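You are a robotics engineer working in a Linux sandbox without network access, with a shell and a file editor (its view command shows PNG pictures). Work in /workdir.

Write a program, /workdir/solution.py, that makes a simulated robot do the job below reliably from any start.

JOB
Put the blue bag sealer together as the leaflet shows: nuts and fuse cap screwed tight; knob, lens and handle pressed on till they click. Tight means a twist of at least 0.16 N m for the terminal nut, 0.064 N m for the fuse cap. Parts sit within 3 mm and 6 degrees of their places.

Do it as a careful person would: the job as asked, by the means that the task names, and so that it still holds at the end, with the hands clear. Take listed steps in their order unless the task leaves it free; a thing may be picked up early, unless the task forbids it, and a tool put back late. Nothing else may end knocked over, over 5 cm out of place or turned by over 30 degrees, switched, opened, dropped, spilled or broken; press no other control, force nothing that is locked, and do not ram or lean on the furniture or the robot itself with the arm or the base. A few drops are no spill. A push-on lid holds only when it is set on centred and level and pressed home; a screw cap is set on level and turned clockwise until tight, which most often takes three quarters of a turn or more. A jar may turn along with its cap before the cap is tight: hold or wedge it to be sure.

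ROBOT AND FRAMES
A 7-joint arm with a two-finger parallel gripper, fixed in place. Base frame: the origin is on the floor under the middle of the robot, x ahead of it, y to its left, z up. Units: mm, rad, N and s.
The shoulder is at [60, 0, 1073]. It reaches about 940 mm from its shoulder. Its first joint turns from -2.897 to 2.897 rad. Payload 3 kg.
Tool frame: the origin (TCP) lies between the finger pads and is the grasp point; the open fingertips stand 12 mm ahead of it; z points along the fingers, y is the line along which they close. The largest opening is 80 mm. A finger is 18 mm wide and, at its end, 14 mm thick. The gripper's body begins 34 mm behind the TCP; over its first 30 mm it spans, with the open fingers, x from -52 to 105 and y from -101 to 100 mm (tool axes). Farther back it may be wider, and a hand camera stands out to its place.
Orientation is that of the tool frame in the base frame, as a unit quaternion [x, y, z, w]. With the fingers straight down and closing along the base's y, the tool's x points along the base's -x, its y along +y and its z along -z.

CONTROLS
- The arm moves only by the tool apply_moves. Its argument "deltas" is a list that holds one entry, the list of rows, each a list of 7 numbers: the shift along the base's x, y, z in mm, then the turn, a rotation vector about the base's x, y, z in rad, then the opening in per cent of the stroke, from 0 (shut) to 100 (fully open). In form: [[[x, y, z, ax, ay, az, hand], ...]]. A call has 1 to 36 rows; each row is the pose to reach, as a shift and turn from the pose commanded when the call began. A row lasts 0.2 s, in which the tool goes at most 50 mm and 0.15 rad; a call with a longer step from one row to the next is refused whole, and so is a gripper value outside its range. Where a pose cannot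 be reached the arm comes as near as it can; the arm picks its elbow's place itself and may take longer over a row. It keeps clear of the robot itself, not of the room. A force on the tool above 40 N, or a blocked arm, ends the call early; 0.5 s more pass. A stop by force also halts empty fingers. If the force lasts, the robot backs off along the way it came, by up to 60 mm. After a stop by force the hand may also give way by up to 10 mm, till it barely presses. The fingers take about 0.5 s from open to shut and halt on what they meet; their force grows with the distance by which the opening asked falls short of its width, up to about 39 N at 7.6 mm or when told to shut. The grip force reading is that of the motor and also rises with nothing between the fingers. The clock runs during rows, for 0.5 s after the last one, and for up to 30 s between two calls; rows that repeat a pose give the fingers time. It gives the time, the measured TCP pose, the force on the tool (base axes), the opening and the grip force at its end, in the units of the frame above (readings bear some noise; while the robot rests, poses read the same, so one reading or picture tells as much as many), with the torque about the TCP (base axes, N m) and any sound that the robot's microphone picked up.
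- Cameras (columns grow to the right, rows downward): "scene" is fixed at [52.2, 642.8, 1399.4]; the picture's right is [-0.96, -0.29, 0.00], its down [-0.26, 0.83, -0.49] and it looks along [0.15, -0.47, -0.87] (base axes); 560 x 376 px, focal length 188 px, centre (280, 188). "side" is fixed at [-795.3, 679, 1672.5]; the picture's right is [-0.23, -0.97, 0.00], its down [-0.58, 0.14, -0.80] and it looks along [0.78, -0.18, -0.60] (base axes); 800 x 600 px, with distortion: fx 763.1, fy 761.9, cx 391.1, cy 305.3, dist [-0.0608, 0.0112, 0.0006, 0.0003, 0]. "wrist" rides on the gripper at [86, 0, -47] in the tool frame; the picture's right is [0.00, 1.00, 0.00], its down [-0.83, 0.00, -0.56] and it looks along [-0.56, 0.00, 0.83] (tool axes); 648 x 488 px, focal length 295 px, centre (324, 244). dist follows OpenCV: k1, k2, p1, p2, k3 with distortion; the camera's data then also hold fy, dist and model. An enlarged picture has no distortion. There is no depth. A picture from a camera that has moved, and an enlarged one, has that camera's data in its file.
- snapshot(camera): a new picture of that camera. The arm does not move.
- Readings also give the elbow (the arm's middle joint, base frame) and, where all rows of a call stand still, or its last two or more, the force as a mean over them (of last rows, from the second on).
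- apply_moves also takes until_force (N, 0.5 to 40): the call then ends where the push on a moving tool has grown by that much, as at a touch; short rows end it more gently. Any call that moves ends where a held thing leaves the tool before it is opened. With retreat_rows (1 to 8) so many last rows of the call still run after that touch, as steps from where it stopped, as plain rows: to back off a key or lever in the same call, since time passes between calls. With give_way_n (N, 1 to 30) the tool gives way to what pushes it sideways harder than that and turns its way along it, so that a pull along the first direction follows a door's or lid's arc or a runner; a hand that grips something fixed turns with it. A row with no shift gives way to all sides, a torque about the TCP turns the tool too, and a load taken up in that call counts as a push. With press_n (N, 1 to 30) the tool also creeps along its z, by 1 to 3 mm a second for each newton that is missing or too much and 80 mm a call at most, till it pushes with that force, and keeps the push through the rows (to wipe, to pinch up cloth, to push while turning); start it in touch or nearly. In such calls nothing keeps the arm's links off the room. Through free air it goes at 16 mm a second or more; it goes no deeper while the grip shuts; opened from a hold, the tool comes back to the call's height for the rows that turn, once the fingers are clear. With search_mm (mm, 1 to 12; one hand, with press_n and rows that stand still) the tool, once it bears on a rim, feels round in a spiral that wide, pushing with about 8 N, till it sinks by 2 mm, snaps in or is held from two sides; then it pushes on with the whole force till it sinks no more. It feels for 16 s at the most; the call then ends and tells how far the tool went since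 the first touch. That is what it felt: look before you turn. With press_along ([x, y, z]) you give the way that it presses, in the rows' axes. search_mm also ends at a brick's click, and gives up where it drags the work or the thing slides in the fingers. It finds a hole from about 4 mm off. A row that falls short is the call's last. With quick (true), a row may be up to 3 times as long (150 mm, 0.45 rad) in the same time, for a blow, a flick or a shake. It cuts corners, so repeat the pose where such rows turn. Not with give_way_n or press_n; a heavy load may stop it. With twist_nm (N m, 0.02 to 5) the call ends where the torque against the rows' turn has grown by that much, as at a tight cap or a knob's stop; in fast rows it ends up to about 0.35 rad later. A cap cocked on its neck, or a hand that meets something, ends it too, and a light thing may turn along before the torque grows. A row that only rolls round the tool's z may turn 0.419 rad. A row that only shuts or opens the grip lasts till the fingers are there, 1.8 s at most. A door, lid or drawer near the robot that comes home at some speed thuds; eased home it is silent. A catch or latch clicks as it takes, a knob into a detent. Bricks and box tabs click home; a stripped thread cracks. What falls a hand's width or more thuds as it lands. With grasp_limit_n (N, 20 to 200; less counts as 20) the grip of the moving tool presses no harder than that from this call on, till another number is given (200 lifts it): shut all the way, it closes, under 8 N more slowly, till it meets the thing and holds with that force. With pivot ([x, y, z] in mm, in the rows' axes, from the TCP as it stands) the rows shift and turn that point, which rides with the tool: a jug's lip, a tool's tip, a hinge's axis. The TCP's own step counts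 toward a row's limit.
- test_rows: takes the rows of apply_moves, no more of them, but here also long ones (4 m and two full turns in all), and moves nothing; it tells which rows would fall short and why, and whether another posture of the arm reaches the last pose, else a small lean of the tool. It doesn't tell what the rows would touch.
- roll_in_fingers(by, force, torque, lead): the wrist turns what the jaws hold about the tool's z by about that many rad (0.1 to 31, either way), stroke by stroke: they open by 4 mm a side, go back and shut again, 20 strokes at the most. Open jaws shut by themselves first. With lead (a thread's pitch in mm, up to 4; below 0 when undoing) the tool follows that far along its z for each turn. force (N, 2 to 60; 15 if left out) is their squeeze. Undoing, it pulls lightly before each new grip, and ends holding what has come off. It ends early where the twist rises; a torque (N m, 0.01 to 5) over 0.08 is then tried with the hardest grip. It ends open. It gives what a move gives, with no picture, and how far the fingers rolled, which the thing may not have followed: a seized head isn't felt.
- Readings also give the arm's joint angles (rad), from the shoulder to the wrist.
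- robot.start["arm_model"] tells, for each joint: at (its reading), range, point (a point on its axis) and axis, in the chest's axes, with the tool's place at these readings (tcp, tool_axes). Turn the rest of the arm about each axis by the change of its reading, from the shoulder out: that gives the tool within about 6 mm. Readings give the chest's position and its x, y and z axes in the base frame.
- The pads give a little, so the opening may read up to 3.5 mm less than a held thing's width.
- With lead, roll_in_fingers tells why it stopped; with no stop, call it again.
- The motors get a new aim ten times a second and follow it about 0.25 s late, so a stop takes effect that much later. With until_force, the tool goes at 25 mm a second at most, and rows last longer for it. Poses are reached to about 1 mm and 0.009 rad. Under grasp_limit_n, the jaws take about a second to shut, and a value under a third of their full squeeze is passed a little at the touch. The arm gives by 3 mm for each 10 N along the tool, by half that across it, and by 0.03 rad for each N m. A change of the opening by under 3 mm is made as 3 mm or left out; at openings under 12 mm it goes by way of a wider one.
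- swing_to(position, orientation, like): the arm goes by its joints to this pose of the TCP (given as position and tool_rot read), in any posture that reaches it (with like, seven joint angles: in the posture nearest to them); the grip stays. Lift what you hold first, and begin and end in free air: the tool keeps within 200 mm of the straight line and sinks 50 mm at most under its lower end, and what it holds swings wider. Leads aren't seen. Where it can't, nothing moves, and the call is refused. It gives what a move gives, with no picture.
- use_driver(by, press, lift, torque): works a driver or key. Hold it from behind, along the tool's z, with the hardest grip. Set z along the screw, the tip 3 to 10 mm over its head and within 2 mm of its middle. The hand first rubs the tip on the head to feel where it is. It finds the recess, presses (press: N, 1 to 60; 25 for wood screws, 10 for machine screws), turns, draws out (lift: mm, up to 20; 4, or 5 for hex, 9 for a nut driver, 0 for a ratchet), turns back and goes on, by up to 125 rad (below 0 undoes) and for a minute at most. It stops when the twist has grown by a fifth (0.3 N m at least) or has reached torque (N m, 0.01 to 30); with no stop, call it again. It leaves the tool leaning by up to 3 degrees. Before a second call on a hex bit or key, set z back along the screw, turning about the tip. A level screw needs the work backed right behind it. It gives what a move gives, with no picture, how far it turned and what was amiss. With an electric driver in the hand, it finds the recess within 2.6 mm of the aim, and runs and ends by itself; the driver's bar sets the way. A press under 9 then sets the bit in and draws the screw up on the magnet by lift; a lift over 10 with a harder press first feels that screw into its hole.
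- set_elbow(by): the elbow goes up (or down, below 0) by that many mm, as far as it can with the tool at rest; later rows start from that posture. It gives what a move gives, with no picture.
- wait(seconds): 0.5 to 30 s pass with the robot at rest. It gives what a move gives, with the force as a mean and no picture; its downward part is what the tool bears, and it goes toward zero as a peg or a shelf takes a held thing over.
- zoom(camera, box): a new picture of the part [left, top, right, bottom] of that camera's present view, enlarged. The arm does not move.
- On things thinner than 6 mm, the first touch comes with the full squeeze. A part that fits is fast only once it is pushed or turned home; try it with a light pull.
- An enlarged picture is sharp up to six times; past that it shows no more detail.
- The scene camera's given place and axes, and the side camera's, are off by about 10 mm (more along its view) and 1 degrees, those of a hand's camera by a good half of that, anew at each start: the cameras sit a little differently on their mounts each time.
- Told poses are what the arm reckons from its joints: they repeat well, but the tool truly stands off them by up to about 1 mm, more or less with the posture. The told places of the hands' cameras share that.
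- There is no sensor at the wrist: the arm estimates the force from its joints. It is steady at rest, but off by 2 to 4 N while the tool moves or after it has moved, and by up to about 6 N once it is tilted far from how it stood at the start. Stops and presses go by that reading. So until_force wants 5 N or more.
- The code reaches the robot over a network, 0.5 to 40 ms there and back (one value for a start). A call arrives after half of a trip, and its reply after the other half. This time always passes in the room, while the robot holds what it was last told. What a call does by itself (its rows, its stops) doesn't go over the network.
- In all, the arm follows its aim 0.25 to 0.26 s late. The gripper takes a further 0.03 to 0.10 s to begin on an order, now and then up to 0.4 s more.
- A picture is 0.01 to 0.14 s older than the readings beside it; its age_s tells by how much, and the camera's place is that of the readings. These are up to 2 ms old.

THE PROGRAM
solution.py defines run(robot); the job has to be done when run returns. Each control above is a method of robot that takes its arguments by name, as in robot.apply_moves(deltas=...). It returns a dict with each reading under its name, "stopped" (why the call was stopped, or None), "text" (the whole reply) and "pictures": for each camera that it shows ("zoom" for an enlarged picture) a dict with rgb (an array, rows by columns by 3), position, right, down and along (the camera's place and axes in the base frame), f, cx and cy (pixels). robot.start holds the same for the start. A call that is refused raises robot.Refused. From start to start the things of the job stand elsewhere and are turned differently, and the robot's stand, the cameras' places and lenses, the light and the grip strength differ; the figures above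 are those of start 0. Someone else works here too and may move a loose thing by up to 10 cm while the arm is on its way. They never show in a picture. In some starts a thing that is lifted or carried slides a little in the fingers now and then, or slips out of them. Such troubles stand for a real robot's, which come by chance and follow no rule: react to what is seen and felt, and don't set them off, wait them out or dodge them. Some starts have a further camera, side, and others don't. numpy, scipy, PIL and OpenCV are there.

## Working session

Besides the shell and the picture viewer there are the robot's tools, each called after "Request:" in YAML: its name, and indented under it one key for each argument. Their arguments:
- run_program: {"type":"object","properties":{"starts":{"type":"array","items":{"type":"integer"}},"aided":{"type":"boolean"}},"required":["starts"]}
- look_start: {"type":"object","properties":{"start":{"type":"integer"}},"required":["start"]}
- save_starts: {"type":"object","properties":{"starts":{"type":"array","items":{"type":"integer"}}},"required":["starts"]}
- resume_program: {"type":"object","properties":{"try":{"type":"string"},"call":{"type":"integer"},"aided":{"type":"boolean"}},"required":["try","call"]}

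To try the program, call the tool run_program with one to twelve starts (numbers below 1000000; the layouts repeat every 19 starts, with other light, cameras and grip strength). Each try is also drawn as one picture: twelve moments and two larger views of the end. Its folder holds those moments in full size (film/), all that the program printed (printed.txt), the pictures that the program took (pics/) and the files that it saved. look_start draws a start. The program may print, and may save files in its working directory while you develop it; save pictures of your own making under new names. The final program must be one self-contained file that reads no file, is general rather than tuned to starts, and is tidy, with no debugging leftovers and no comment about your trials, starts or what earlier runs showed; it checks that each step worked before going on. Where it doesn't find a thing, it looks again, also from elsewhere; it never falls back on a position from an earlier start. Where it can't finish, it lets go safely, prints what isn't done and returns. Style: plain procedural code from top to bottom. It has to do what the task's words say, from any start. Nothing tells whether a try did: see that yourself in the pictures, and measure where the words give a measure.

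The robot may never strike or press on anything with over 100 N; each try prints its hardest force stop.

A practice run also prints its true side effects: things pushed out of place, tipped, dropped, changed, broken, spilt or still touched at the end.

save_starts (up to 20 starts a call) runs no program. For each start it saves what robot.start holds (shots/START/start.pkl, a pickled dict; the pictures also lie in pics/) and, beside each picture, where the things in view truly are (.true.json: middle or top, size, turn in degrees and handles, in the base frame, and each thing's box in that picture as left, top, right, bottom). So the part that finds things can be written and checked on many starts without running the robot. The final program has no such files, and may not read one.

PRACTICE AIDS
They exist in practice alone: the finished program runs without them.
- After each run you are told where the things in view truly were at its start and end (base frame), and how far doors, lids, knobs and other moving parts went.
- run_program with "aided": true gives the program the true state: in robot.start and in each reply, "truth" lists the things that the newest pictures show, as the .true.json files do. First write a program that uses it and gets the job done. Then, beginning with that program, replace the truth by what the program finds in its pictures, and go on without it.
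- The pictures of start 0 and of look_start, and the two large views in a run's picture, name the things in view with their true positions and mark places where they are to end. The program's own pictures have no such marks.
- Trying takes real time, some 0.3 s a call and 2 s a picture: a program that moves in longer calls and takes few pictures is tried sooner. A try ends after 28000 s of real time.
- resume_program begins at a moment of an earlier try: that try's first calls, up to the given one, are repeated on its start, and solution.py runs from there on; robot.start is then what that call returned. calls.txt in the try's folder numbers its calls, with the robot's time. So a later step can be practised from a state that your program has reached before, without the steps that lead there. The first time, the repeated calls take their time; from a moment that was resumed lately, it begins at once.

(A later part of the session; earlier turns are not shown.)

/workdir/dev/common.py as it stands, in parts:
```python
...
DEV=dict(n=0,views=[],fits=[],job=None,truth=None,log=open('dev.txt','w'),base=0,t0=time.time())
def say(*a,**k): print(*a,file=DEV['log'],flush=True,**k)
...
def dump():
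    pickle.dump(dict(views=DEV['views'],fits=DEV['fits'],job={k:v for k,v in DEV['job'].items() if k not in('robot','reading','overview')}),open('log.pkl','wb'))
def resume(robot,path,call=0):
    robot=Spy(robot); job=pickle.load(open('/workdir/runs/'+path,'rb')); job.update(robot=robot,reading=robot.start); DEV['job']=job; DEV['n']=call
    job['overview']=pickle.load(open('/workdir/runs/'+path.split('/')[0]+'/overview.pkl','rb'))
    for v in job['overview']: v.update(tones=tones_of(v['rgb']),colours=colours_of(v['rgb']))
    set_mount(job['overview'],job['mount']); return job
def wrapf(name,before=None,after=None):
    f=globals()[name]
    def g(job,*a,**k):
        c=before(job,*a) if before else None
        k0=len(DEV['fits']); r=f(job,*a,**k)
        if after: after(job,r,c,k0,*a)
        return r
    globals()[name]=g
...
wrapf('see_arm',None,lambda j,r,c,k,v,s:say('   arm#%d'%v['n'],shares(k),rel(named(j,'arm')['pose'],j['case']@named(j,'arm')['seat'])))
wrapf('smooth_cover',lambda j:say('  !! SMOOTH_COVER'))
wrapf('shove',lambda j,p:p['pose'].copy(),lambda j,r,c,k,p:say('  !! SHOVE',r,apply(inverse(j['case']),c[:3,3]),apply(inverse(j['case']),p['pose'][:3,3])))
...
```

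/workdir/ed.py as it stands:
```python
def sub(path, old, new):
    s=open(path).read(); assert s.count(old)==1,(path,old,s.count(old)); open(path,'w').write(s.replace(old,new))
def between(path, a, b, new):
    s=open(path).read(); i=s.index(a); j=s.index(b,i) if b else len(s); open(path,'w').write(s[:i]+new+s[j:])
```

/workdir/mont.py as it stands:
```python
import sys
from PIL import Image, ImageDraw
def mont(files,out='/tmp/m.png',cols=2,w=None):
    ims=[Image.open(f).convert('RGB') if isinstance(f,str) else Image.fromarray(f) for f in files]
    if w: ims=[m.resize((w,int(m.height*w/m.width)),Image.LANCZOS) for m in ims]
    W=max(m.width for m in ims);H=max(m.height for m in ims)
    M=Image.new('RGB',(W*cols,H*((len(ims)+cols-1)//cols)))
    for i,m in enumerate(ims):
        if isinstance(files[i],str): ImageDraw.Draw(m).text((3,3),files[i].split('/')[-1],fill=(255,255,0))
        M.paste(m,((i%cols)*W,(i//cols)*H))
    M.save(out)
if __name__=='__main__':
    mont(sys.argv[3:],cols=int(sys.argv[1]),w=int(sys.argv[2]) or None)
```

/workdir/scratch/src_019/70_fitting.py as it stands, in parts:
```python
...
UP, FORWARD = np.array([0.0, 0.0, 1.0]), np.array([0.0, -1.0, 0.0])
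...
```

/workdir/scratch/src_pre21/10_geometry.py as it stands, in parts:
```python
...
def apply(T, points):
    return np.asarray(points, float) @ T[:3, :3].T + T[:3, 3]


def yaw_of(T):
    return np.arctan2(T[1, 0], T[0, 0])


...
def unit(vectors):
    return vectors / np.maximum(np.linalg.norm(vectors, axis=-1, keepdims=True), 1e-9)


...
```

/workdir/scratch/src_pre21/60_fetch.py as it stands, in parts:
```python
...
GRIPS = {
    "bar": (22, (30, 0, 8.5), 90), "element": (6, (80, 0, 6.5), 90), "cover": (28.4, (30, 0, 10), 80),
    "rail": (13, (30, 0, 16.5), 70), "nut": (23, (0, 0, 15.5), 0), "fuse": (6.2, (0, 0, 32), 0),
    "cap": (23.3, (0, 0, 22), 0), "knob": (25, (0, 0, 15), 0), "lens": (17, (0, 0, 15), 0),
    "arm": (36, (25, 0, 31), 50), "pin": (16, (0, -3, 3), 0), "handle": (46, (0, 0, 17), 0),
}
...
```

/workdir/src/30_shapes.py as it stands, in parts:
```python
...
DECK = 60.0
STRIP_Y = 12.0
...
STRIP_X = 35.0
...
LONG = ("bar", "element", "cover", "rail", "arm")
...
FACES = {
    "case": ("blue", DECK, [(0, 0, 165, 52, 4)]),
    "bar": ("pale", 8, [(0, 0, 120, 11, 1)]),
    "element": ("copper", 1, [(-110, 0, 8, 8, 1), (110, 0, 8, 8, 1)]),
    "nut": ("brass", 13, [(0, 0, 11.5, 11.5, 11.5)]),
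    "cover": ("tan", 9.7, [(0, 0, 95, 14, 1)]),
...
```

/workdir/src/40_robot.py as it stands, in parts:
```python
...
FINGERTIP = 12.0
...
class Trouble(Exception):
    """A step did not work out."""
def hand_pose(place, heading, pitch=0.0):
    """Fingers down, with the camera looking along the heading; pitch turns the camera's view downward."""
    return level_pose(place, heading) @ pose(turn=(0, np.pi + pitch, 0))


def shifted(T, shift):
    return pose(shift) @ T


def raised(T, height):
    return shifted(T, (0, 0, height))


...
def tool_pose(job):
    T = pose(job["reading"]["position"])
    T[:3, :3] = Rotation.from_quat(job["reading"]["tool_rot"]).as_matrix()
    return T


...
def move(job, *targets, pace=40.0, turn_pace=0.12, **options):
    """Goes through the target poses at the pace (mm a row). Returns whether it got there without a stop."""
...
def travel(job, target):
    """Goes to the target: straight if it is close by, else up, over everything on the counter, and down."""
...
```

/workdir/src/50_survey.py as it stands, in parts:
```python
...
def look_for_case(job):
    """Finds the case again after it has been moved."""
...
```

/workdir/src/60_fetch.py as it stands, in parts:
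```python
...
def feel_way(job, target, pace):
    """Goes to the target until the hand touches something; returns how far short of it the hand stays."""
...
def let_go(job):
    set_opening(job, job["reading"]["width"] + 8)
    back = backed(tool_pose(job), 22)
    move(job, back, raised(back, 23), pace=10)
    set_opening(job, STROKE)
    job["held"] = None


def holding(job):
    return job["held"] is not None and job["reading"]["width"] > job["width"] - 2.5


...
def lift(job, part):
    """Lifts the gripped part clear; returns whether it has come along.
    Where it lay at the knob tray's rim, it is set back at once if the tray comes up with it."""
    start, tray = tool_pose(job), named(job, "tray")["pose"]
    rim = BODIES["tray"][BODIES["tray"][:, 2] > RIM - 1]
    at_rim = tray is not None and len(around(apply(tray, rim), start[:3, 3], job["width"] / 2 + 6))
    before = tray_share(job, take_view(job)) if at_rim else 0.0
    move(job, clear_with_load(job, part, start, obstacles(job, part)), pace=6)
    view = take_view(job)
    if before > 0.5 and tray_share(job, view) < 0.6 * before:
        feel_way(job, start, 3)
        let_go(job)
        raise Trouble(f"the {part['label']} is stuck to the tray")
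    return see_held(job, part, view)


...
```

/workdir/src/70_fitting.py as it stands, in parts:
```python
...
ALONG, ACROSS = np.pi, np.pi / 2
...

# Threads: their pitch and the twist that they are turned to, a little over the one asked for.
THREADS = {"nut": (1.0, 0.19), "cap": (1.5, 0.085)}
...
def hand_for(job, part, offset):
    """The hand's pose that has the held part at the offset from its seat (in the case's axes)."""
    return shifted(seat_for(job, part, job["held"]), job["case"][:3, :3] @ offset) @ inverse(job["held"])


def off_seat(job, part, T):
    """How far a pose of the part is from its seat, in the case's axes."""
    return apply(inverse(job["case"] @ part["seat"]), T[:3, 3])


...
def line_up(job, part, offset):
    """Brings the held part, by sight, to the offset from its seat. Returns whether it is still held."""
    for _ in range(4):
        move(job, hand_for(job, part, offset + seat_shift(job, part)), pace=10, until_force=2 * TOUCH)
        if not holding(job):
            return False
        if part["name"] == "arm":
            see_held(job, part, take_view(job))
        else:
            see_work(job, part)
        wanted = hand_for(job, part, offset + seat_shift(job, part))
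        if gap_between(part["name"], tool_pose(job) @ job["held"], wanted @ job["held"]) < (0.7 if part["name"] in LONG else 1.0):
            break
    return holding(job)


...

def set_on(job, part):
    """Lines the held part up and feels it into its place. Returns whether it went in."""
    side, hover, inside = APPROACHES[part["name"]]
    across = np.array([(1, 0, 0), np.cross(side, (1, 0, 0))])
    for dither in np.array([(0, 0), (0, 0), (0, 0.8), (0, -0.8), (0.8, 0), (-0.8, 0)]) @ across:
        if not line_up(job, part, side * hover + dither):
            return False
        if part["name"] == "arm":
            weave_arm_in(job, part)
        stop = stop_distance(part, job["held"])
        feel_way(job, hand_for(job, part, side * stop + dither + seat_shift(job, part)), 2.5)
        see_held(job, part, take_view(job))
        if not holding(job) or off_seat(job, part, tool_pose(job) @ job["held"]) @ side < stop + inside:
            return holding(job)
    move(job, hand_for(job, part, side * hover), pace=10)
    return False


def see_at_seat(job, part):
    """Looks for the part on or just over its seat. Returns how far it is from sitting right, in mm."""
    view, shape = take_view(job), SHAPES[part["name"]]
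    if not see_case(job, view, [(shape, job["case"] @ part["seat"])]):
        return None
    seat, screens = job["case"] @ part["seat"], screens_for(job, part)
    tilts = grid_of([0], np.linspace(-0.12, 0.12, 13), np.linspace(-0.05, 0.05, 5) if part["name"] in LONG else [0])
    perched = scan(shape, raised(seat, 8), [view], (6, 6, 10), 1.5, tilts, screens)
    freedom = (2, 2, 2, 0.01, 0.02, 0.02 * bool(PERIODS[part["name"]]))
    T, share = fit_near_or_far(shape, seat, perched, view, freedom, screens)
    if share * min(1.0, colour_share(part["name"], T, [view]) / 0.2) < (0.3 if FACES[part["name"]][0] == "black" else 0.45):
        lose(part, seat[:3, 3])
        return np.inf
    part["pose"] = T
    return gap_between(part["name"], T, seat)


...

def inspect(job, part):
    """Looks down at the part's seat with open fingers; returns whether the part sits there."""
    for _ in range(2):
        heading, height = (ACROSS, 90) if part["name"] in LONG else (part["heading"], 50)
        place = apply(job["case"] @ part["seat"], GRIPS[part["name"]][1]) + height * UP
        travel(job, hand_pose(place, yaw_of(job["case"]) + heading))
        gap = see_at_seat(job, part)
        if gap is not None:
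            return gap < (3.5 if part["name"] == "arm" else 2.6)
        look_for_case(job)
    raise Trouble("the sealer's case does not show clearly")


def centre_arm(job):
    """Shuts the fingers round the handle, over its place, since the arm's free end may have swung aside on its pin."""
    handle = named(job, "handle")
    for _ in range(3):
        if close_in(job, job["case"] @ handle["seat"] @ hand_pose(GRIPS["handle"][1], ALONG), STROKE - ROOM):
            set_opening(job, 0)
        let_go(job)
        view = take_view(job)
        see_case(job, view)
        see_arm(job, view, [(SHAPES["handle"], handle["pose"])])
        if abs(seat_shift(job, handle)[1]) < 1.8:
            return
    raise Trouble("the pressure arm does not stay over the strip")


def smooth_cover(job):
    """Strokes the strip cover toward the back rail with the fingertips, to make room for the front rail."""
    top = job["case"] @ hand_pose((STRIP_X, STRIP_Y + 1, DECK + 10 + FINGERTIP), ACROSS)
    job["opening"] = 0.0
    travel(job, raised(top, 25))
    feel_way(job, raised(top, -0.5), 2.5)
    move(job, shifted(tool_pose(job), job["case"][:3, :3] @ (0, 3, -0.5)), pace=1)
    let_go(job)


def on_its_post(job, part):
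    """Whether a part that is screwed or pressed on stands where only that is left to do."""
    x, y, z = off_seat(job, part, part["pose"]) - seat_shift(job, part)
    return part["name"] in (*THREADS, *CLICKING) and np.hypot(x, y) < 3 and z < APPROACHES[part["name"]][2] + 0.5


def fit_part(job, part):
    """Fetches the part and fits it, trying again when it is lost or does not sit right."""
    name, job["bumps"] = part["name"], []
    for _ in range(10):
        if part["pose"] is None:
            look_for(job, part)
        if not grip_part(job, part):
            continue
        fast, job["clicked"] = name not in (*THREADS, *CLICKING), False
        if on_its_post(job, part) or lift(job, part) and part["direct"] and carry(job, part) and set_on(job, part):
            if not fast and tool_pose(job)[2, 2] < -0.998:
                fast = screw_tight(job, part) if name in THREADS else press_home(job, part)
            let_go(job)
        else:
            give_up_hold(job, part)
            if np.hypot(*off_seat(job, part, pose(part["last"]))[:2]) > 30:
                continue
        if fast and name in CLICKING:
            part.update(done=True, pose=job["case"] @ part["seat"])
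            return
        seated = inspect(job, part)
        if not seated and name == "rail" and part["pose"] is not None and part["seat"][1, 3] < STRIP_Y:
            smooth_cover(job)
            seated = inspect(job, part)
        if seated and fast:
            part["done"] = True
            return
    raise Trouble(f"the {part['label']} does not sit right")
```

```bash
cd /workdir && awk '/## hinge pin/,0' runs/025_start61/dev.txt | cut -c1-200 | head -32; cat src/20_edges.py
```

```text
## hinge pin
   choice [-0.  -3.6  3. ] direct cost 3 lean/roll -0.08 0.00 pitch -0.08 head 1.53 swing 0.0 gap 4.8 low 8.1 0.0s
   look#344 True 0.59 0.59 0.59 [-0.1 -0.3 -0. ] [0 0 2] at [356.3 -61.6  18. ] [  0   0 -39]
   choice [-0.  -3.6  3. ] direct cost 3 lean/roll -0.08 0.00 pitch -0.08 head 1.53 swing 0.0 gap 4.6 low 8.1 0.1s
   look#346 True 0.51 0.51 0.57 [-0.1  0.2 -0.3] [ 0  0 11] at [356.2 -61.4  17.7] [  0  -1 -28]
  grip True w 14.8 force 28.2 at [355.  -64.4  19.8 heading 1.54 wrist -0.18
   held#351 True 0.46 0.47 [-0.   0.4  0.4] [ 0  0 -8] w 14.8
   transport True [-138.   -83.1  130.4] 5.7s
   held#354 True 0.51 0.52 [-0.1  0.  -0. ] [ 1  0 -1] w 14.8
   case#354 True 0.55 0.55 [-0.1  0.1  0.2] [ 0  0 -1]
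   held#356 True 0.62 0.62 [-0.1 -0.2  0.1] [2 0 2] w 14.8
   case#356 True 0.64 0.65 [-0.  -0.4 -0.2] [0 0 0]
   held#358 False 0.21 0.25 [0. 0. 0.] [0 0 0] w 14.8
  set_on True [0.3 0.1 0. ]
   case#363 True 0.60 0.60 [0.  0.3 0.1] [0 0 0]
   seat#363 inf 0.60 0.60 0.28 0.28 None
  INSPECT pin False 0.60 0.60 0.28 0.28 None
   TRUE hinge pin [-136.9    9.9   95.6] yaw 0 tilt 91 [ 85. 106.]
  !! LOOK_FOR hinge pin
   case#367 True 0.60 0.60 [ 0.1 -0.2 -0.2] [0 0 1]
   hunt [365, 367, 369] [-138.   -18.2    0. ] 70 -> 0.32 [-168.4    8.2   59.4] [    2     0 -3131] slant 0.00 15.0s
   hunt [371, 373, 375] [-168.1  -21.    59.4] 13 -> 0.30 [-162.6  -60.2   55.3] [ 0 -1 -5] slant 0.00 9.9s
   hunt [365, 367, 369] [-138.   -18.2    0. ] 170 -> 0.55 [-314.6   61.4   14.3] [   87   -99 -1692] slant 0.12 26.4s
   hunt [377, 379, 381] [-285.9   57.8   17.7] 13 -> 0.30 [-257.9   52.9   24.2] [ -84  -76 1473] slant 0.10 15.7s
   hunt [365, 367, 369] [-138.   -18.2    0. ] 170 -> 0.55 [-314.6   61.4   14.3] [   87   -99 -1692] slant 0.12 18.3s
   hunt [383, 385, 387] [-285.9   57.8   17.7] 13 -> 0.26 [-311.6   62.4   14. ] [  259  -355 -1857] slant 0.38 12.5s
   case#395 True 0.57 0.57 [ 0.1 -0.   0.1] [0 0 1]
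  spotted [('tray', (295, -87, 0, -0.03)), ('rack', (-337, -37, 0, -0.07)), ('stand', (353, -158, 4, -0.02)), ('element', None), ('nut', (288, -162, 4, 0.0)), ('nut', (228, -160, 4, 0.0)), ('cover', (
   hunt [391, 389, 393] [-480 -130    0] 170 -> 0.39 [-395.4 -139.1   12.9] [-136    3  -52] slant 0.14 13.7s
   hunt [389, 393, 391] [-240 -130    0] 170 -> 0.44 [-295.5 -146.7   15.4] [-111    5 -107] slant 0.11 15.6s
   hunt [395, 397, 399] [   0 -130    0] 170 -> 0.25 [  15.2 -282.6    1.5] [ 1153 -1293 -1293] slant 1.57 13.5s
   hunt [401, 403, 397] [ 240 -130    0] 170 -> 0.41 [289.4   4.5  22.9] [ -18 -703 3016] slant 0.46 14.5s

# ---------------------------------------------------------------- outlines of shapes
# A shape is a list of edges ("line", "ring", "flank") and of solids that hide edges ("box", "rod").

def line(a, b):
    return [("line", np.array(a, float), np.array(b, float))]


def ring(centre, radius, axis=2):
    return [("ring", np.array(centre, float), radius, axis)]


def solid_box(low, high):
    return [("box", np.array(low, float), np.array(high, float))]


def solid_rod(foot, radius, length, axis=2):
    return [("rod", np.array(foot, float), radius, length, axis)]


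def flank(foot, radius, length, axis=2):
    foot = np.array(foot, float)
    return [("flank", foot, foot + length * np.eye(3)[axis], radius)]


def rod(foot, radius, length, axis=2, bevel=(0, 0)):
    """A cylinder whose top is bevelled by (width, height)."""
    top = np.array(foot, float) + length * np.eye(3)[axis]
    shape = flank(foot, radius, length - bevel[1], axis) + solid_rod(foot, radius, length - bevel[1], axis)
    shape += ring(foot, radius, axis) + ring(top - bevel[1] * np.eye(3)[axis], radius, axis)
    if bevel[1]:
        shape += ring(top, radius - bevel[0], axis) + solid_rod(foot, radius - bevel[0], length, axis)
    return shape


def block(low, high, fillet=0.0):
    """A box, with sharp or rounded edges."""
    low, high = np.array(low, float) + fillet, np.array(high, float) - fillet
    shape = [] if fillet else solid_box(low, high)
    for axis in range(3):
        if fillet:
            shape += solid_box(low - fillet * np.eye(3)[axis], high + fillet * np.eye(3)[axis])
        for first in (low, high):
            for second in (low, high):
                a = low.copy()
                a[(axis + 1) % 3], a[(axis + 2) % 3] = first[(axis + 1) % 3], second[(axis + 2) % 3]
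                length = high[axis] - low[axis]
                shape += flank(a, fillet, length, axis) if fillet else line(a, a + length * np.eye(3)[axis])
    return shape


def outline(shape, eye, step):
    """Points on the edges as seen from the eye, their directions and the number of their edge."""
    points, ways, owners = [], [], []
    for number, (kind, start, *rest) in enumerate(shape):
        if kind == "ring":
            radius, axis = rest
            count = max(12, int(2 * np.pi * radius / step))
            angle = (np.arange(count) + 0.5) * 2 * np.pi / count
            a, b = np.eye(3)[(axis + 1) % 3], np.eye(3)[(axis + 2) % 3]
            P = start + radius * (np.outer(np.cos(angle), a) + np.outer(np.sin(angle), b))
            D = np.outer(-np.sin(angle), a) + np.outer(np.cos(angle), b)
        elif kind in ("line", "flank"):
            span = rest[0] - start
            count = int(np.clip(np.linalg.norm(span) / step, 2, 50))
            P = start + np.outer((np.arange(count) + 0.5) / count, span)
            way = unit(span)
            if kind == "flank":
                toward = eye - start - way * ((eye - start) @ way)
                sine = min(rest[1] / np.linalg.norm(toward), 0.99)
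                ahead, aside = unit(toward) * sine, np.cross(way, unit(toward)) * np.sqrt(1 - sine ** 2)
                P = np.vstack([P + rest[1] * (ahead + aside), P + rest[1] * (ahead - aside)])
            D = np.tile(way, (len(P), 1))
        else:
            continue
        points.append(P)
        ways.append(D)
        owners.append(np.full(len(P), number))
    return np.vstack(points), np.vstack(ways), np.concatenate(owners)


def surface_points(shape, step=3.0):
    """Points all over the solids of the shape."""
    clouds = []
    for kind, start, *rest in shape:
        if kind not in ("box", "rod"):
            continue
        across = np.arange(3) != rest[2] if kind == "rod" else np.zeros(3, bool)
        low, high = start - rest[0] * across, start + np.where(across, *rest[:2]) if kind == "rod" else rest[0]
        points = grid_of(*(np.linspace(a, b, 2 + int((b - a) / step)) for a, b in zip(low, high)))
        points = points[((points == low) | (points == high)).any(axis=1)]
        outward = (points - start) * across
        excess = np.maximum(np.linalg.norm(outward, axis=1, keepdims=True) - rest[0], 0)
        clouds.append(points - excess * unit(outward))
    points = np.vstack(clouds)
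    return points[np.unique(np.round(points / 2), axis=0, return_index=True)[1]]


def hidden(shape, points, eye, margin):
    """Which points have a solid of the shape, grown by the margin, between them and the eye."""
    rays = eye - points
    rays = np.where(np.abs(rays) < 1e-9, 1e-9, rays)
    covered = np.zeros(len(points), bool)
    for kind, start, *rest in shape:
        if kind == "box":
            a, b = (start - margin - points) / rays, (rest[0] + margin - points) / rays
            near, far = np.minimum(a, b).max(axis=1), np.maximum(a, b).min(axis=1)
        elif kind == "rod":
            radius, length, axis = rest
            across = [(axis + 1) % 3, (axis + 2) % 3]
            offset, ray = (points - start)[:, across], rays[:, across]
            square, mixed = (ray ** 2).sum(axis=1), (offset * ray).sum(axis=1)
            root = np.sqrt(np.maximum(mixed ** 2 - square * ((offset ** 2).sum(axis=1) - (radius + margin) ** 2), 0))
            a = (start[axis] - margin - points[:, axis]) / rays[:, axis]
            b = (start[axis] + length + margin - points[:, axis]) / rays[:, axis]
            near = np.maximum((-mixed - root) / square, np.minimum(a, b))
            far = np.minimum((-mixed + root) / square, np.maximum(a, b))
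        else:
            continue
        covered |= (far > np.maximum(near, 0)) & (near < 1)
    return covered


# ---------------------------------------------------------------- fitting a shape to pictures
# A view holds a picture ("rgb", with "tones" for edges and "colours"), its lens ("f", "centre"), the camera's
# pose ("camera") and the shapes that may stand in the way ("screens": pairs of shape and pose).

def tones_of(rgb):
    red, green, blue = cv2.split(cv2.GaussianBlur(rgb.astype(np.float32), (0, 0), 0.8))
    return cv2.merge([(red + 2 * green + blue) / 4, 0.8 * (red - green), 0.7 * (blue - green)])


def colours_of(rgb):
    red, green, blue = cv2.split(np.log(cv2.GaussianBlur(rgb.astype(np.float32), (0, 0), 1.0) + 4))
    colours = cv2.merge([green, red - green, blue - green])
    tint = np.linalg.norm(colours[::4, ::4, 1:], axis=2)
    return colours - np.median(colours[::4, ::4][tint <= max(0.3, np.percentile(tint, 10))], axis=0)


def project(view, points):
    local = apply(inverse(view["camera"]), points)
    depth = np.maximum(local[..., 2:], 1.0)
    return local[..., :2] / depth * view["f"] + view["centre"]


def in_picture(view, pixels, border=4):
    height, width = view["rgb"].shape[:2]
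    return ((pixels > border) & (pixels < (width - 1 - border, height - 1 - border))).all(axis=-1)


def sample(image, pixels):
    pixels = np.asarray(pixels, np.float32)
    values = cv2.remap(image, pixels.reshape(len(pixels), -1, 2), None, cv2.INTER_LINEAR,
                       borderMode=cv2.BORDER_REPLICATE)
    return values.reshape(pixels.shape[:-1] + image.shape[2:])


def seen_edges(view, shape, T, step, screens=()):
    """The shape's visible edge points (in its own frame), their pixels, and the edges' normals there."""
    eye = view["camera"][:3, 3]
    own_eye = apply(inverse(T), eye)
    points, ways, owners = outline(shape, own_eye, step)
    placed = apply(T, points)
    pixels = project(view, placed)
    along = project(view, apply(T, points + 0.1 * ways)) - pixels
    scale = view["f"] / np.linalg.norm(placed - eye, axis=1)
    keep = in_picture(view, pixels) & (np.linalg.norm(along, axis=1) > 0.02 * scale)
    keep &= ~hidden(shape, points, own_eye, -0.12)
    for other, place in list(view["screens"]) + list(screens):
        back = inverse(place)
        keep &= ~hidden(other, apply(back, placed), apply(back, eye), 0.0)
    along = unit(along[keep])
    return {"view": view, "points": points[keep], "pixels": pixels[keep], "owners": owners[keep],
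            "normals": np.c_[-along[:, 1], along[:, 0]], "scale": scale[keep]}


def contrast_across(edges, reach):
    """The picture's contrast at whole-pixel offsets of -reach to reach across each edge point."""
    normals = edges["normals"][:, None, None, :]
    offsets = np.arange(-reach - 1, reach + 2)[None, :, None, None]
    sideways = np.array([-2.0, -1.0, 0.0, 1.0, 2.0])[None, None, :, None] * normals[..., ::-1] * (1, -1)
    profile = sample(edges["view"]["tones"], edges["pixels"][:, None, None, :] + offsets * normals + sideways)
    profile = profile.mean(axis=2)
    return np.linalg.norm(profile[:, 2:] - profile[:, :-2], axis=2) / 2


def edge_candidates(edges, reach):
    """The three most marked edges across each point: their offsets in pixels and their weights."""
    contrast = contrast_across(edges, reach + 1)
    before, middle, after = contrast[:, :-2], contrast[:, 1:-1], contrast[:, 2:]
    floor = np.maximum(1.5, 0.2 * middle.max(axis=1, keepdims=True))
    strength = np.where((middle >= before) & (middle > after) & (middle > floor), middle, 0)
    offsets = np.arange(-reach, reach + 1) + 0.5 * (after - before) / np.maximum(2 * middle - before - after, 1e-6)
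    best = np.argsort(-strength, axis=1)[:, :3]
    strength = np.take_along_axis(strength, best, axis=1)
    return np.take_along_axis(offsets, best, axis=1), strength ** 2 / (strength ** 2 + 16.0)


def edge_motion(edges, T):
    """Pixels that each edge point moves across its edge per mm and rad of the shape's own motion."""
    motion = []
    for change in np.diag([0.1, 0.1, 0.1, 1e-3, 1e-3, 1e-3]):
        moved = project(edges["view"], apply(T @ pose(change[:3], change[3:]), edges["points"]))
        motion.append(((moved - edges["pixels"]) * edges["normals"]).sum(axis=1) / change.sum())
    return np.array(motion).T


def fit(shape, start, views, freedom, reach=2.0, step=1.5, screens=(), ends=0.0):
    """Moves the shape onto the edges in the views. Freedom is the expected error of the start pose
    along and about the shape's own axes, reach the distance in mm over which edges attract it.
    Returns the pose and the share of the outline that lies on an edge, in which the edges across
    the shape's x axis count more by the weight "ends"."""
    T, share = start, 0.0
    stiffness = 1 / np.maximum(np.array(freedom, float), 1e-6) ** 2
    for width in np.geomspace(reach, 0.25, 5):
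        found = []
        for view in views:
            edges = seen_edges(view, shape, T, step, screens)
            if len(edges["points"]):
                spread = np.maximum(width * edges["scale"], 1.0)
                found.append((*edge_candidates(edges, int(1.5 * np.median(spread)) + 2), edge_motion(edges, T),
                              spread, np.hypot(0.6, 0.15 * edges["scale"])))
        if not found:
            return start, 0.0
        offsets, strength, motion, spread, noise = (np.concatenate(part) for part in zip(*found))
        gone = inverse(start) @ T
        gone, change = np.r_[gone[:3, 3], turn_of(gone)], np.zeros(6)
        for _ in range(6):
            gap = offsets - (motion @ change)[:, None]
            weight = strength * np.exp(-(gap / spread[:, None]) ** 2)
            weight /= (weight.sum(axis=1, keepdims=True) + 0.2) * (4 * noise[:, None] ** 2)
            change = np.linalg.solve(motion.T @ (motion * weight.sum(axis=1)[:, None]) + np.diag(stiffness),
                                     motion.T @ (weight * offsets).sum(axis=1) - stiffness * gone)
        T = T @ pose(change[:3], change[3:])
        across = motion[:, 0] ** 2 / np.maximum((motion[:, :3] ** 2).sum(axis=1), 1e-9)
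        share = float(np.average((strength * (np.abs(gap) < 1.5 * noise[:, None])).max(axis=1), weights=1 + ends * across))
    return T, share


def fit_near_or_far(shape, near, far, view, freedom, screens, step=1.5):
    """Fits the shape from the pose that is expected and from another one, which has to do clearly better."""
    fits = [fit(shape, start, [view], freedom, step=step, screens=screens) for start in (near, far)]
    return fits[1] if fits[1][1] > max(fits[0][1] + 0.08, 0.45) else fits[0]


def edge_field(tones, spread):
    """How clearly edges run, and which way (as a doubled angle), within about so many pixels of each pixel."""
    tones = cv2.GaussianBlur(tones, (0, 0), 0.5 + 0.25 * spread)
    dx, dy = (cv2.Sobel(tones, cv2.CV_32F, *order, scale=(1 + 0.4 * spread) / 8) for order in ((1, 0), (0, 1)))
    xx, yy, xy = (cv2.GaussianBlur(product.sum(axis=2), (0, 0), 0.6 * spread) for product in (dx * dx, dy * dy, dx * dy))
    return np.dstack([xx - yy, 2 * xy]) / (xx + yy + 12.0)[..., None]


def scan(shape, start, views, span, cell, turns=((0, 0, 0),), screens=(), frame=None):
    """Tries the shape on a grid of shifts up to span, for each of the turns, and returns the best pose.
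    Shifts and turns are along and about the frame's axes, or else the shape's own."""
    frame = start if frame is None else frame
    axes = [np.arange(-np.ceil(half / cell), np.ceil(half / cell) + 1) * cell for half in span]
    shifts = grid_of(*axes) @ frame[:3, :3].T
    fields, best = {}, (-np.inf, start)
    for turn in turns:
        T, score = frame @ pose(turn=turn) @ inverse(frame) @ start, np.zeros(len(shifts))
        for number, view in enumerate(views):
            edges = seen_edges(view, shape, T, 1.5, screens)
            if len(edges["points"]) < 8:
                continue
            if number not in fields:
                fields[number] = edge_field(view["tones"], max(1.0, 0.6 * cell * np.median(edges["scale"])))
            some = slice(None, None, 1 + len(edges["points"]) // 250)
            across, along = edges["normals"][some].T
            pixels = project(view, apply(T, edges["points"][some])[:, None] + shifts)
            field = sample(fields[number], pixels) * in_picture(view, pixels)[..., None]
            score += (field[..., 0].T @ (across ** 2 - along ** 2) + field[..., 1].T @ (2 * across * along)) / len(across)
        if score.max() > best[0]:
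            best = (score.max(), pose(shifts[score.argmax()]) @ T)
    return best[1]
```

```bash
cd /workdir && ./py show.py 025_start65 245:rail 243:rail 263:rail 268:rail
```

```text
245 [('rail', 0.93, 'fit_near_or_far'), ('rail', 0.78, 'fit_near_or_far')]
243 [('rail', 0.9, 'fit_near_or_far'), ('rail', 0.84, 'fit_near_or_far')]
263 [('rail', 0.94, 'fit_near_or_far'), ('rail', 0.89, 'fit_near_or_far')]
268 [('rail', 0.61, 'fit_near_or_far'), ('rail', 0.64, 'fit_near_or_far')]
```

View /tmp/m.png

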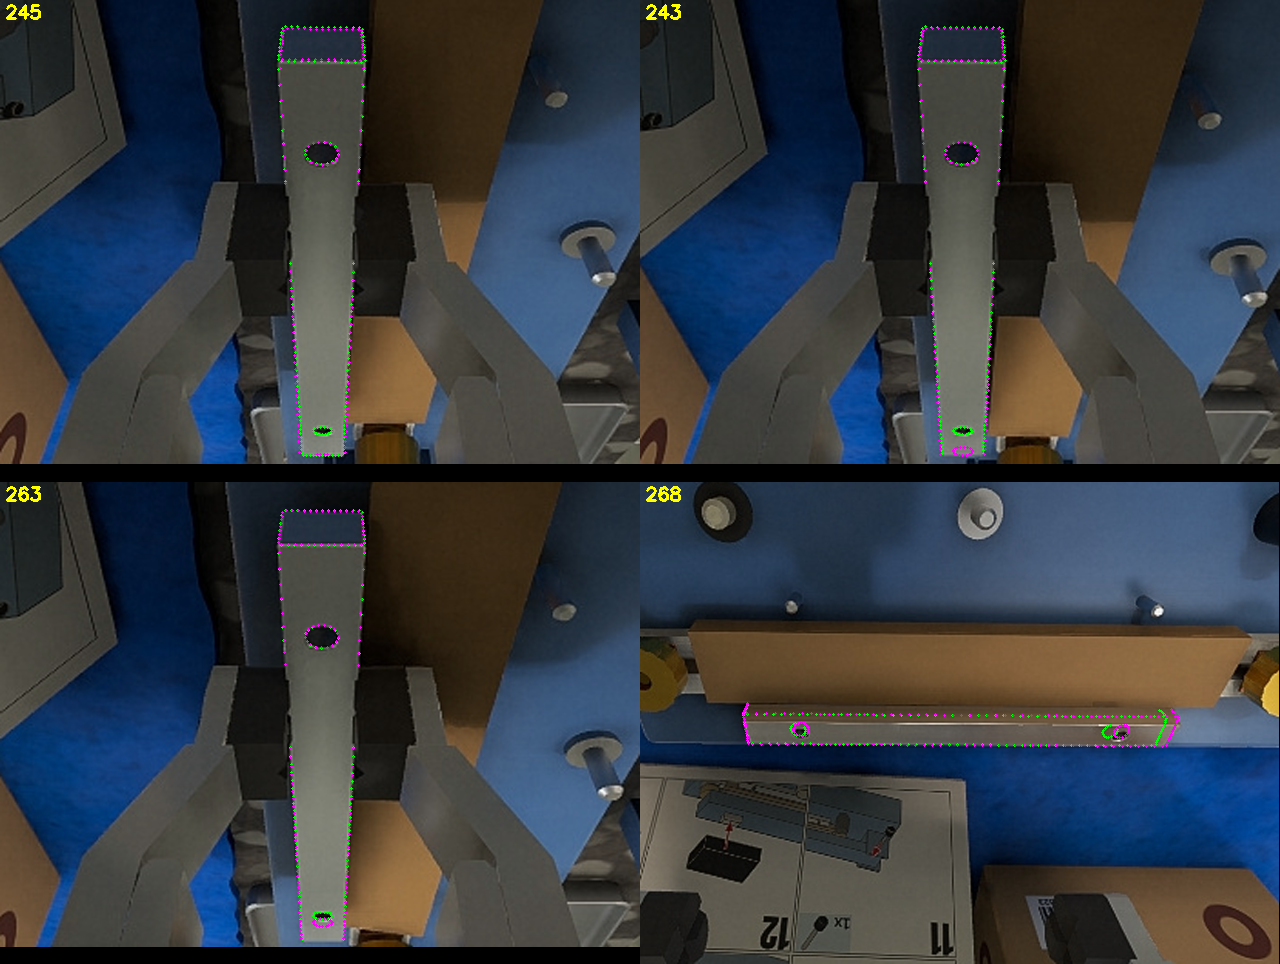

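```bash
cd /workdir && for p in pin element bar cover rail arm fuse; do echo "== $p"; grep -h -B1 "INSPECT $p" runs/02[3-5]_*/dev.txt | grep seat# | awk '{printf "%s/%s ", $2, $5}'; echo; done; ./py show.py 025_start61 363:pin 358:pin 363 356:pin
```

```text
== pin
1.3/0.46 1.7/0.47 1.3/0.33 1.1/0.48 1.7/0.37 1.4/0.46 1.3/0.42 1.3/0.53 1.3/0.43 1.4/0.47 1.3/0.38 1.1/0.34 1.5/0.53 1.8/0.44 1.8/0.38 1.5/0.54 1.5/0.47 2.1/0.46 1.3/0.51 1.1/0.45 1.5/0.49 1.9/0.46 inf/0.28 1.5/0.37 1.8/0.53 1.1/0.53 
== element
0.7/0.93 1.0/0.92 1.4/0.82 2.1/0.63 1.2/0.93 0.7/0.89 1.5/0.91 0.8/0.88 0.7/0.96 0.8/0.88 0.8/0.92 1.4/0.83 1.1/0.77 1.0/0.84 0.6/0.76 1.3/0.79 1.9/0.84 1.8/0.77 1.2/0.79 1.4/0.78 1.3/0.78 1.6/0.83 1.8/0.79 0.9/0.82 2.4/0.89 3.1/0.76 1.6/0.71 0.6/0.81 2.2/0.85 0.8/0.80 
== bar
0.9/0.98 0.7/0.98 0.8/0.96 0.4/0.98 0.9/0.98 0.9/0.97 1.1/0.98 1.0/0.96 0.8/0.99 0.8/0.96 0.9/0.98 1.3/0.95 1.2/0.93 0.4/0.95 1.0/0.95 0.9/0.94 0.9/0.96 1.1/0.95 1.1/0.98 1.0/0.96 1.3/0.95 0.9/0.94 1.1/0.96 0.6/0.96 0.4/0.96 0.7/0.95 1.1/0.95 0.9/0.96 0.6/0.96 0.9/0.96 
== cover
0.6/0.85 1.0/0.86 0.9/0.76 8.1/0.82 6.4/0.64 1.1/0.88 0.5/0.81 1.9/0.85 2.0/0.87 1.2/0.87 0.9/0.86 1.1/0.85 1.1/0.82 0.9/0.73 0.5/0.87 0.7/0.84 1.2/0.85 1.1/0.84 1.2/0.89 0.9/0.87 0.6/0.86 0.8/0.84 1.4/0.87 0.8/0.85 0.5/0.86 0.9/0.87 1.2/0.74 1.3/0.91 0.9/0.88 1.5/0.86 
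== rail
1.2/0.93 0.7/0.94 1.6/0.93 0.8/0.92 1.7/0.86 0.8/0.90 0.6/0.94 0.8/0.94 0.9/0.90 3.7/0.74 3.9/0.75 0.8/0.87 1.4/0.92 1.2/0.94 7.3/0.71 0.6/0.92 0.7/0.94 1.3/0.96 0.8/0.92 7.0/0.67 0.9/0.93 0.9/0.96 0.7/0.85 1.3/0.91 0.4/0.93 0.6/0.87 0.7/0.97 0.4/0.96 0.8/0.94 1.4/0.84 0.4/0.95 0.5/0.95 0.7/0.97 0.6/0.95 1.1/0.97 1.0/0.84 0.7/0.98 0.9/0.95 0.6/0.97 0.9/0.90 1.1/0.95 0.7/0.96 0.9/0.97 0.5/0.97 0.8/0.97 0.6/0.91 1.0/0.97 0.8/0.87 1.0/0.96 0.8/0.88 0.6/0.95 1.3/0.79 1.1/0.99 0.7/0.97 0.8/0.98 0.6/0.96 4.5/0.61 inf/0.67 
== arm
3.7/0.84 1.0/0.85 0.6/0.83 5.2/0.47 1.0/0.83 2.6/0.89 0.6/0.79 1.0/0.82 0.9/0.83 0.4/0.89 0.9/0.80 0.8/0.86 1.8/0.72 1.3/0.81 1.4/0.77 1.1/0.74 0.9/0.77 1.1/0.85 1.1/0.82 1.3/0.83 1.3/0.77 1.2/0.86 1.1/0.78 1.1/0.85 1.4/0.85 1.5/0.72 1.3/0.72 1.2/0.84 1.4/0.82 
== fuse
0.6/0.75 0.3/0.77 0.3/0.71 0.6/0.84 1.1/0.76 0.4/0.75 0.7/0.73 0.6/0.81 0.7/0.80 0.5/0.78 0.8/0.74 0.9/0.70 0.6/0.72 0.4/0.77 0.1/0.75 0.3/0.71 0.5/0.75 0.5/0.73 0.7/0.70 0.6/0.77 0.5/0.74 0.7/0.69 0.5/0.73 0.4/0.73 0.6/0.74 0.2/0.70 0.7/0.73 0.6/0.73 0.4/0.72 0.7/0.70 
363 [('pin', 0.28, 'fit_near_or_far'), ('pin', 0.28, 'fit_near_or_far')]
358 [('pin', 0.21, 'fit_near_or_far'), ('pin', 0.25, 'fit_near_or_far')]
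363 [('case', 0.6, 'fit_near_or_far'), ('pin', 0.28, 'fit_near_or_far'), ('pin', 0.28, 'fit_near_or_far')]
356 [('pin', 0.62, 'fit_near_or_far'), ('pin', 0.62, 'fit_near_or_far')]
```

View /tmp/m.png

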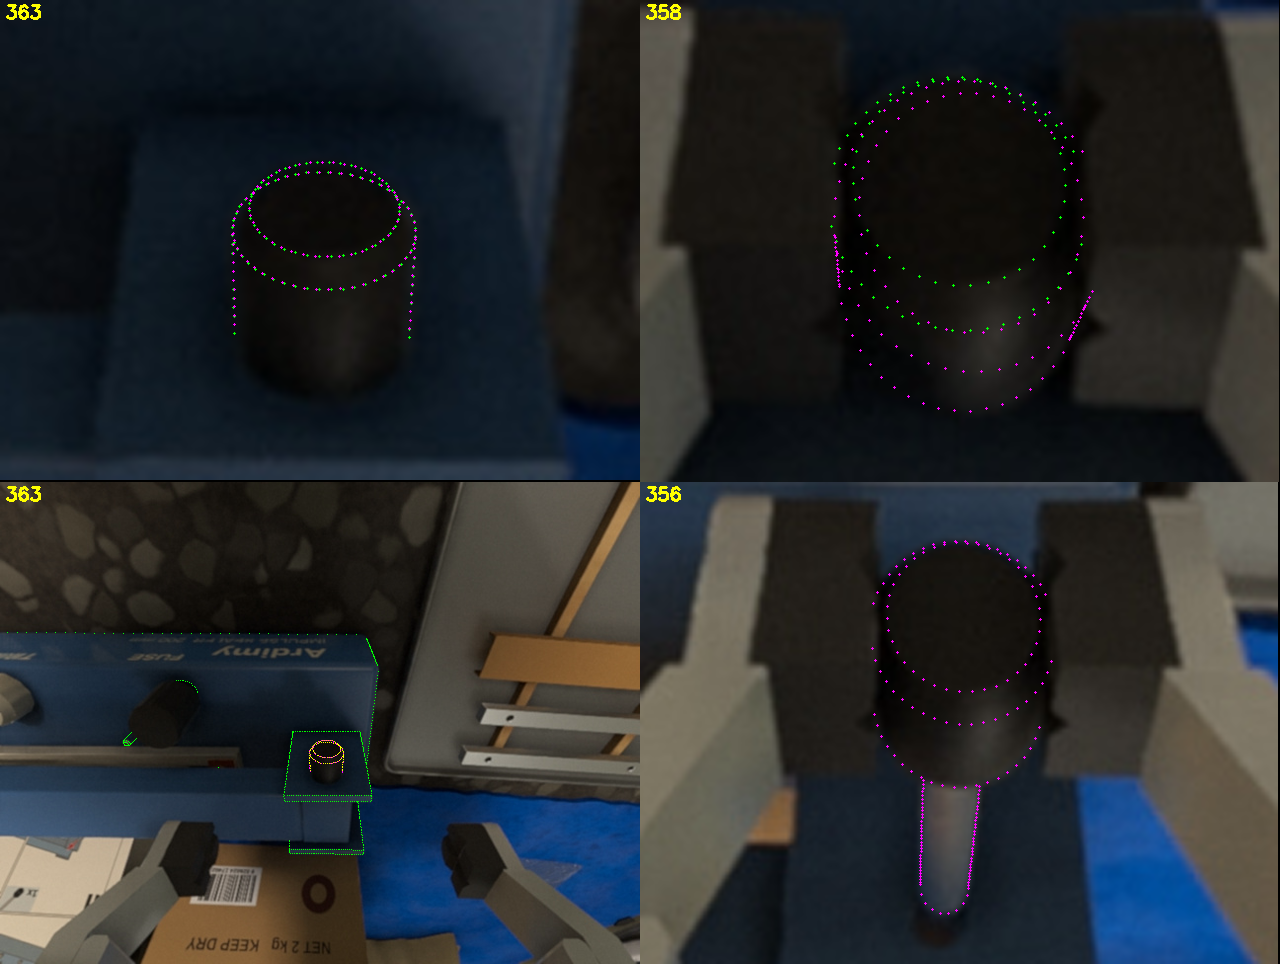

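```bash
cd /workdir; cat ed.py; ls dev scratch | head -80
```

```text
def sub(path, old, new):
    s=open(path).read(); assert s.count(old)==1,(path,old,s.count(old)); open(path,'w').write(s.replace(old,new))
def between(path, a, b, new):
    s=open(path).read(); i=s.index(a); j=s.index(b,i) if b else len(s); open(path,'w').write(s[:i]+new+s[j:])
dev:
common.py
exp1.py
exp2.py
exp3.py
exp4.py
exp5.py
exp6.py
skip.py
survey.py

scratch:
e1.py
e2.py
e3.py
rim.py
slides.py
src_019
src_020
src_pre21
t_55.py
t_arm.py
t_grip.py
t_hand.py
t_heldarm.py
t_hunt0.py
t_plan.py
t_seat.py
t_shove.py
t_shove2.py
t_spot.py
t_tab.py
t_tab2.py
t_tab3.py
t_tip.py
t_tray.py
t_tray2.py
t_true.py
t_v.py
```

```bash
cd /workdir && cat > /tmp/e.py <<'EOF'
from ed import *
F='src/70_fitting.py'
between(F,'def inspect(job, part):','def centre_arm',
'''def look_at_seat(job, part, turn):
    """Looks down at the part's seat with open fingers; returns how far the part is from sitting right."""
    heading, height = (ACROSS, 90) if part["name"] in LONG else (part["heading"], 50)
    for _ in range(2):
        place = apply(job["case"] @ part["seat"], GRIPS[part["name"]][1]) + height * UP
        travel(job, hand_pose(place, yaw_of(job["case"]) + heading + turn))
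        gap = see_at_seat(job, part)
        if gap is not None:
            return gap
        look_for_case(job)
    raise Trouble("the sealer's case does not show clearly")


def inspect(job, part):
    """Whether the part sits on its seat; in doubt it is looked at from a second side."""
    return any(look_at_seat(job, part, turn) < SEATED.get(part["name"], 2.6) for turn in (0.0, 0.4))


''')
between(F,'def smooth_cover(job):','def on_its_post',
'''def settle_rail(job, part):
    """Strokes the strip cover away from a rail that has caught on it, and presses the rail down with the fingertips."""
    outward = job["case"][:3, :3] @ outward_of(part)
    cover = shifted(job["case"] @ hand_pose((STRIP_X, STRIP_Y, DECK + 10 + FINGERTIP), ACROSS), -outward)
    rail = shifted(cover, 26 * outward)
    job["opening"] = 0.0
    travel(job, raised(cover, 25))
    feel_way(job, raised(cover, -0.5), 2.5)
    move(job, shifted(tool_pose(job), -3 * outward - 0.5 * UP), pace=1)
    move(job, raised(tool_pose(job), 20), raised(rail, 20), pace=10)
    feel_way(job, rail, 2.5)
    let_go(job)


''')
sub(F,'''        if not seated and name == "rail" and part["pose"] is not None and part["seat"][1, 3] < STRIP_Y:
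            smooth_cover(job)
''','''        if not seated and name == "rail":
            settle_rail(job, part)
''')
sub(F,'''# Threads: their pitch''','''# How far from its seat a part may seem to be and still sit right; most have 2.6 mm.
SEATED = {"bar": 4.0, "element": 4.5, "arm": 3.5}

# Threads: their pitch''')
sub(F,'(0.3 if FACES[part["name"]][0] == "black" else 0.45)','(0.2 if FACES[part["name"]][0] == "black" else 0.45)')
sub(F,'''def set_on(job, part):''','''def outward_of(rail):
    """The way from the strip to the rail's seat, in the case's axes."""
    return unit((rail["seat"][:3, 3] - (STRIP_X, STRIP_Y, DECK)))


def set_on(job, part):''')
sub(F,'''        if not holding(job) or off_seat(job, part, tool_pose(job) @ job["held"]) @ side < stop + inside:
            return holding(job)
''','''        if not holding(job):
            return False
        if off_seat(job, part, tool_pose(job) @ job["held"]) @ side < stop + inside:
            if part["name"] == "rail":
                feel_way(job, hand_for(job, part, side * stop + 0.5 * outward_of(part)), 2.5)
            return True
''')
sub(F,'unit((rail["seat"][:3, 3] - (STRIP_X, STRIP_Y, DECK)))','unit(rail["seat"][:3, 3] - (STRIP_X, STRIP_Y, DECK))')
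sub('src/60_fetch.py','before > 0.5 and','before > 0.3 and')
sub('dev/common.py',"wrapf('smooth_cover',lambda j:say('  !! SMOOTH_COVER'))","wrapf('settle_rail',lambda j,p:say('  !! SETTLE_RAIL'))")
EOF
./py /tmp/e.py && cat > dev/exp7.py <<'EOF'

def run(robot):
    job=resume(robot,'025_start65/state_5.pkl',268); part=job['parts'][5]; DEV['all']=True
    job['opening']=100.; job['held']=None
    try:
        inspect(job,part)
        settle_rail(job,part)
        inspect(job,part)
    except Exception: say(traceback.format_exc())
    finally: dump()
EOF
./build.sh dev/common.py dev/exp7.py; sed -n 265,270p runs/025_start65/calls.txt | cut -c1-200
```

```text
265 751.0 s apply_moves
266 752.3 s apply_moves
267 756.2 s apply_moves
268 756.2 s snapshot
269 774.2 s apply_moves
270 774.2 s snapshot
```

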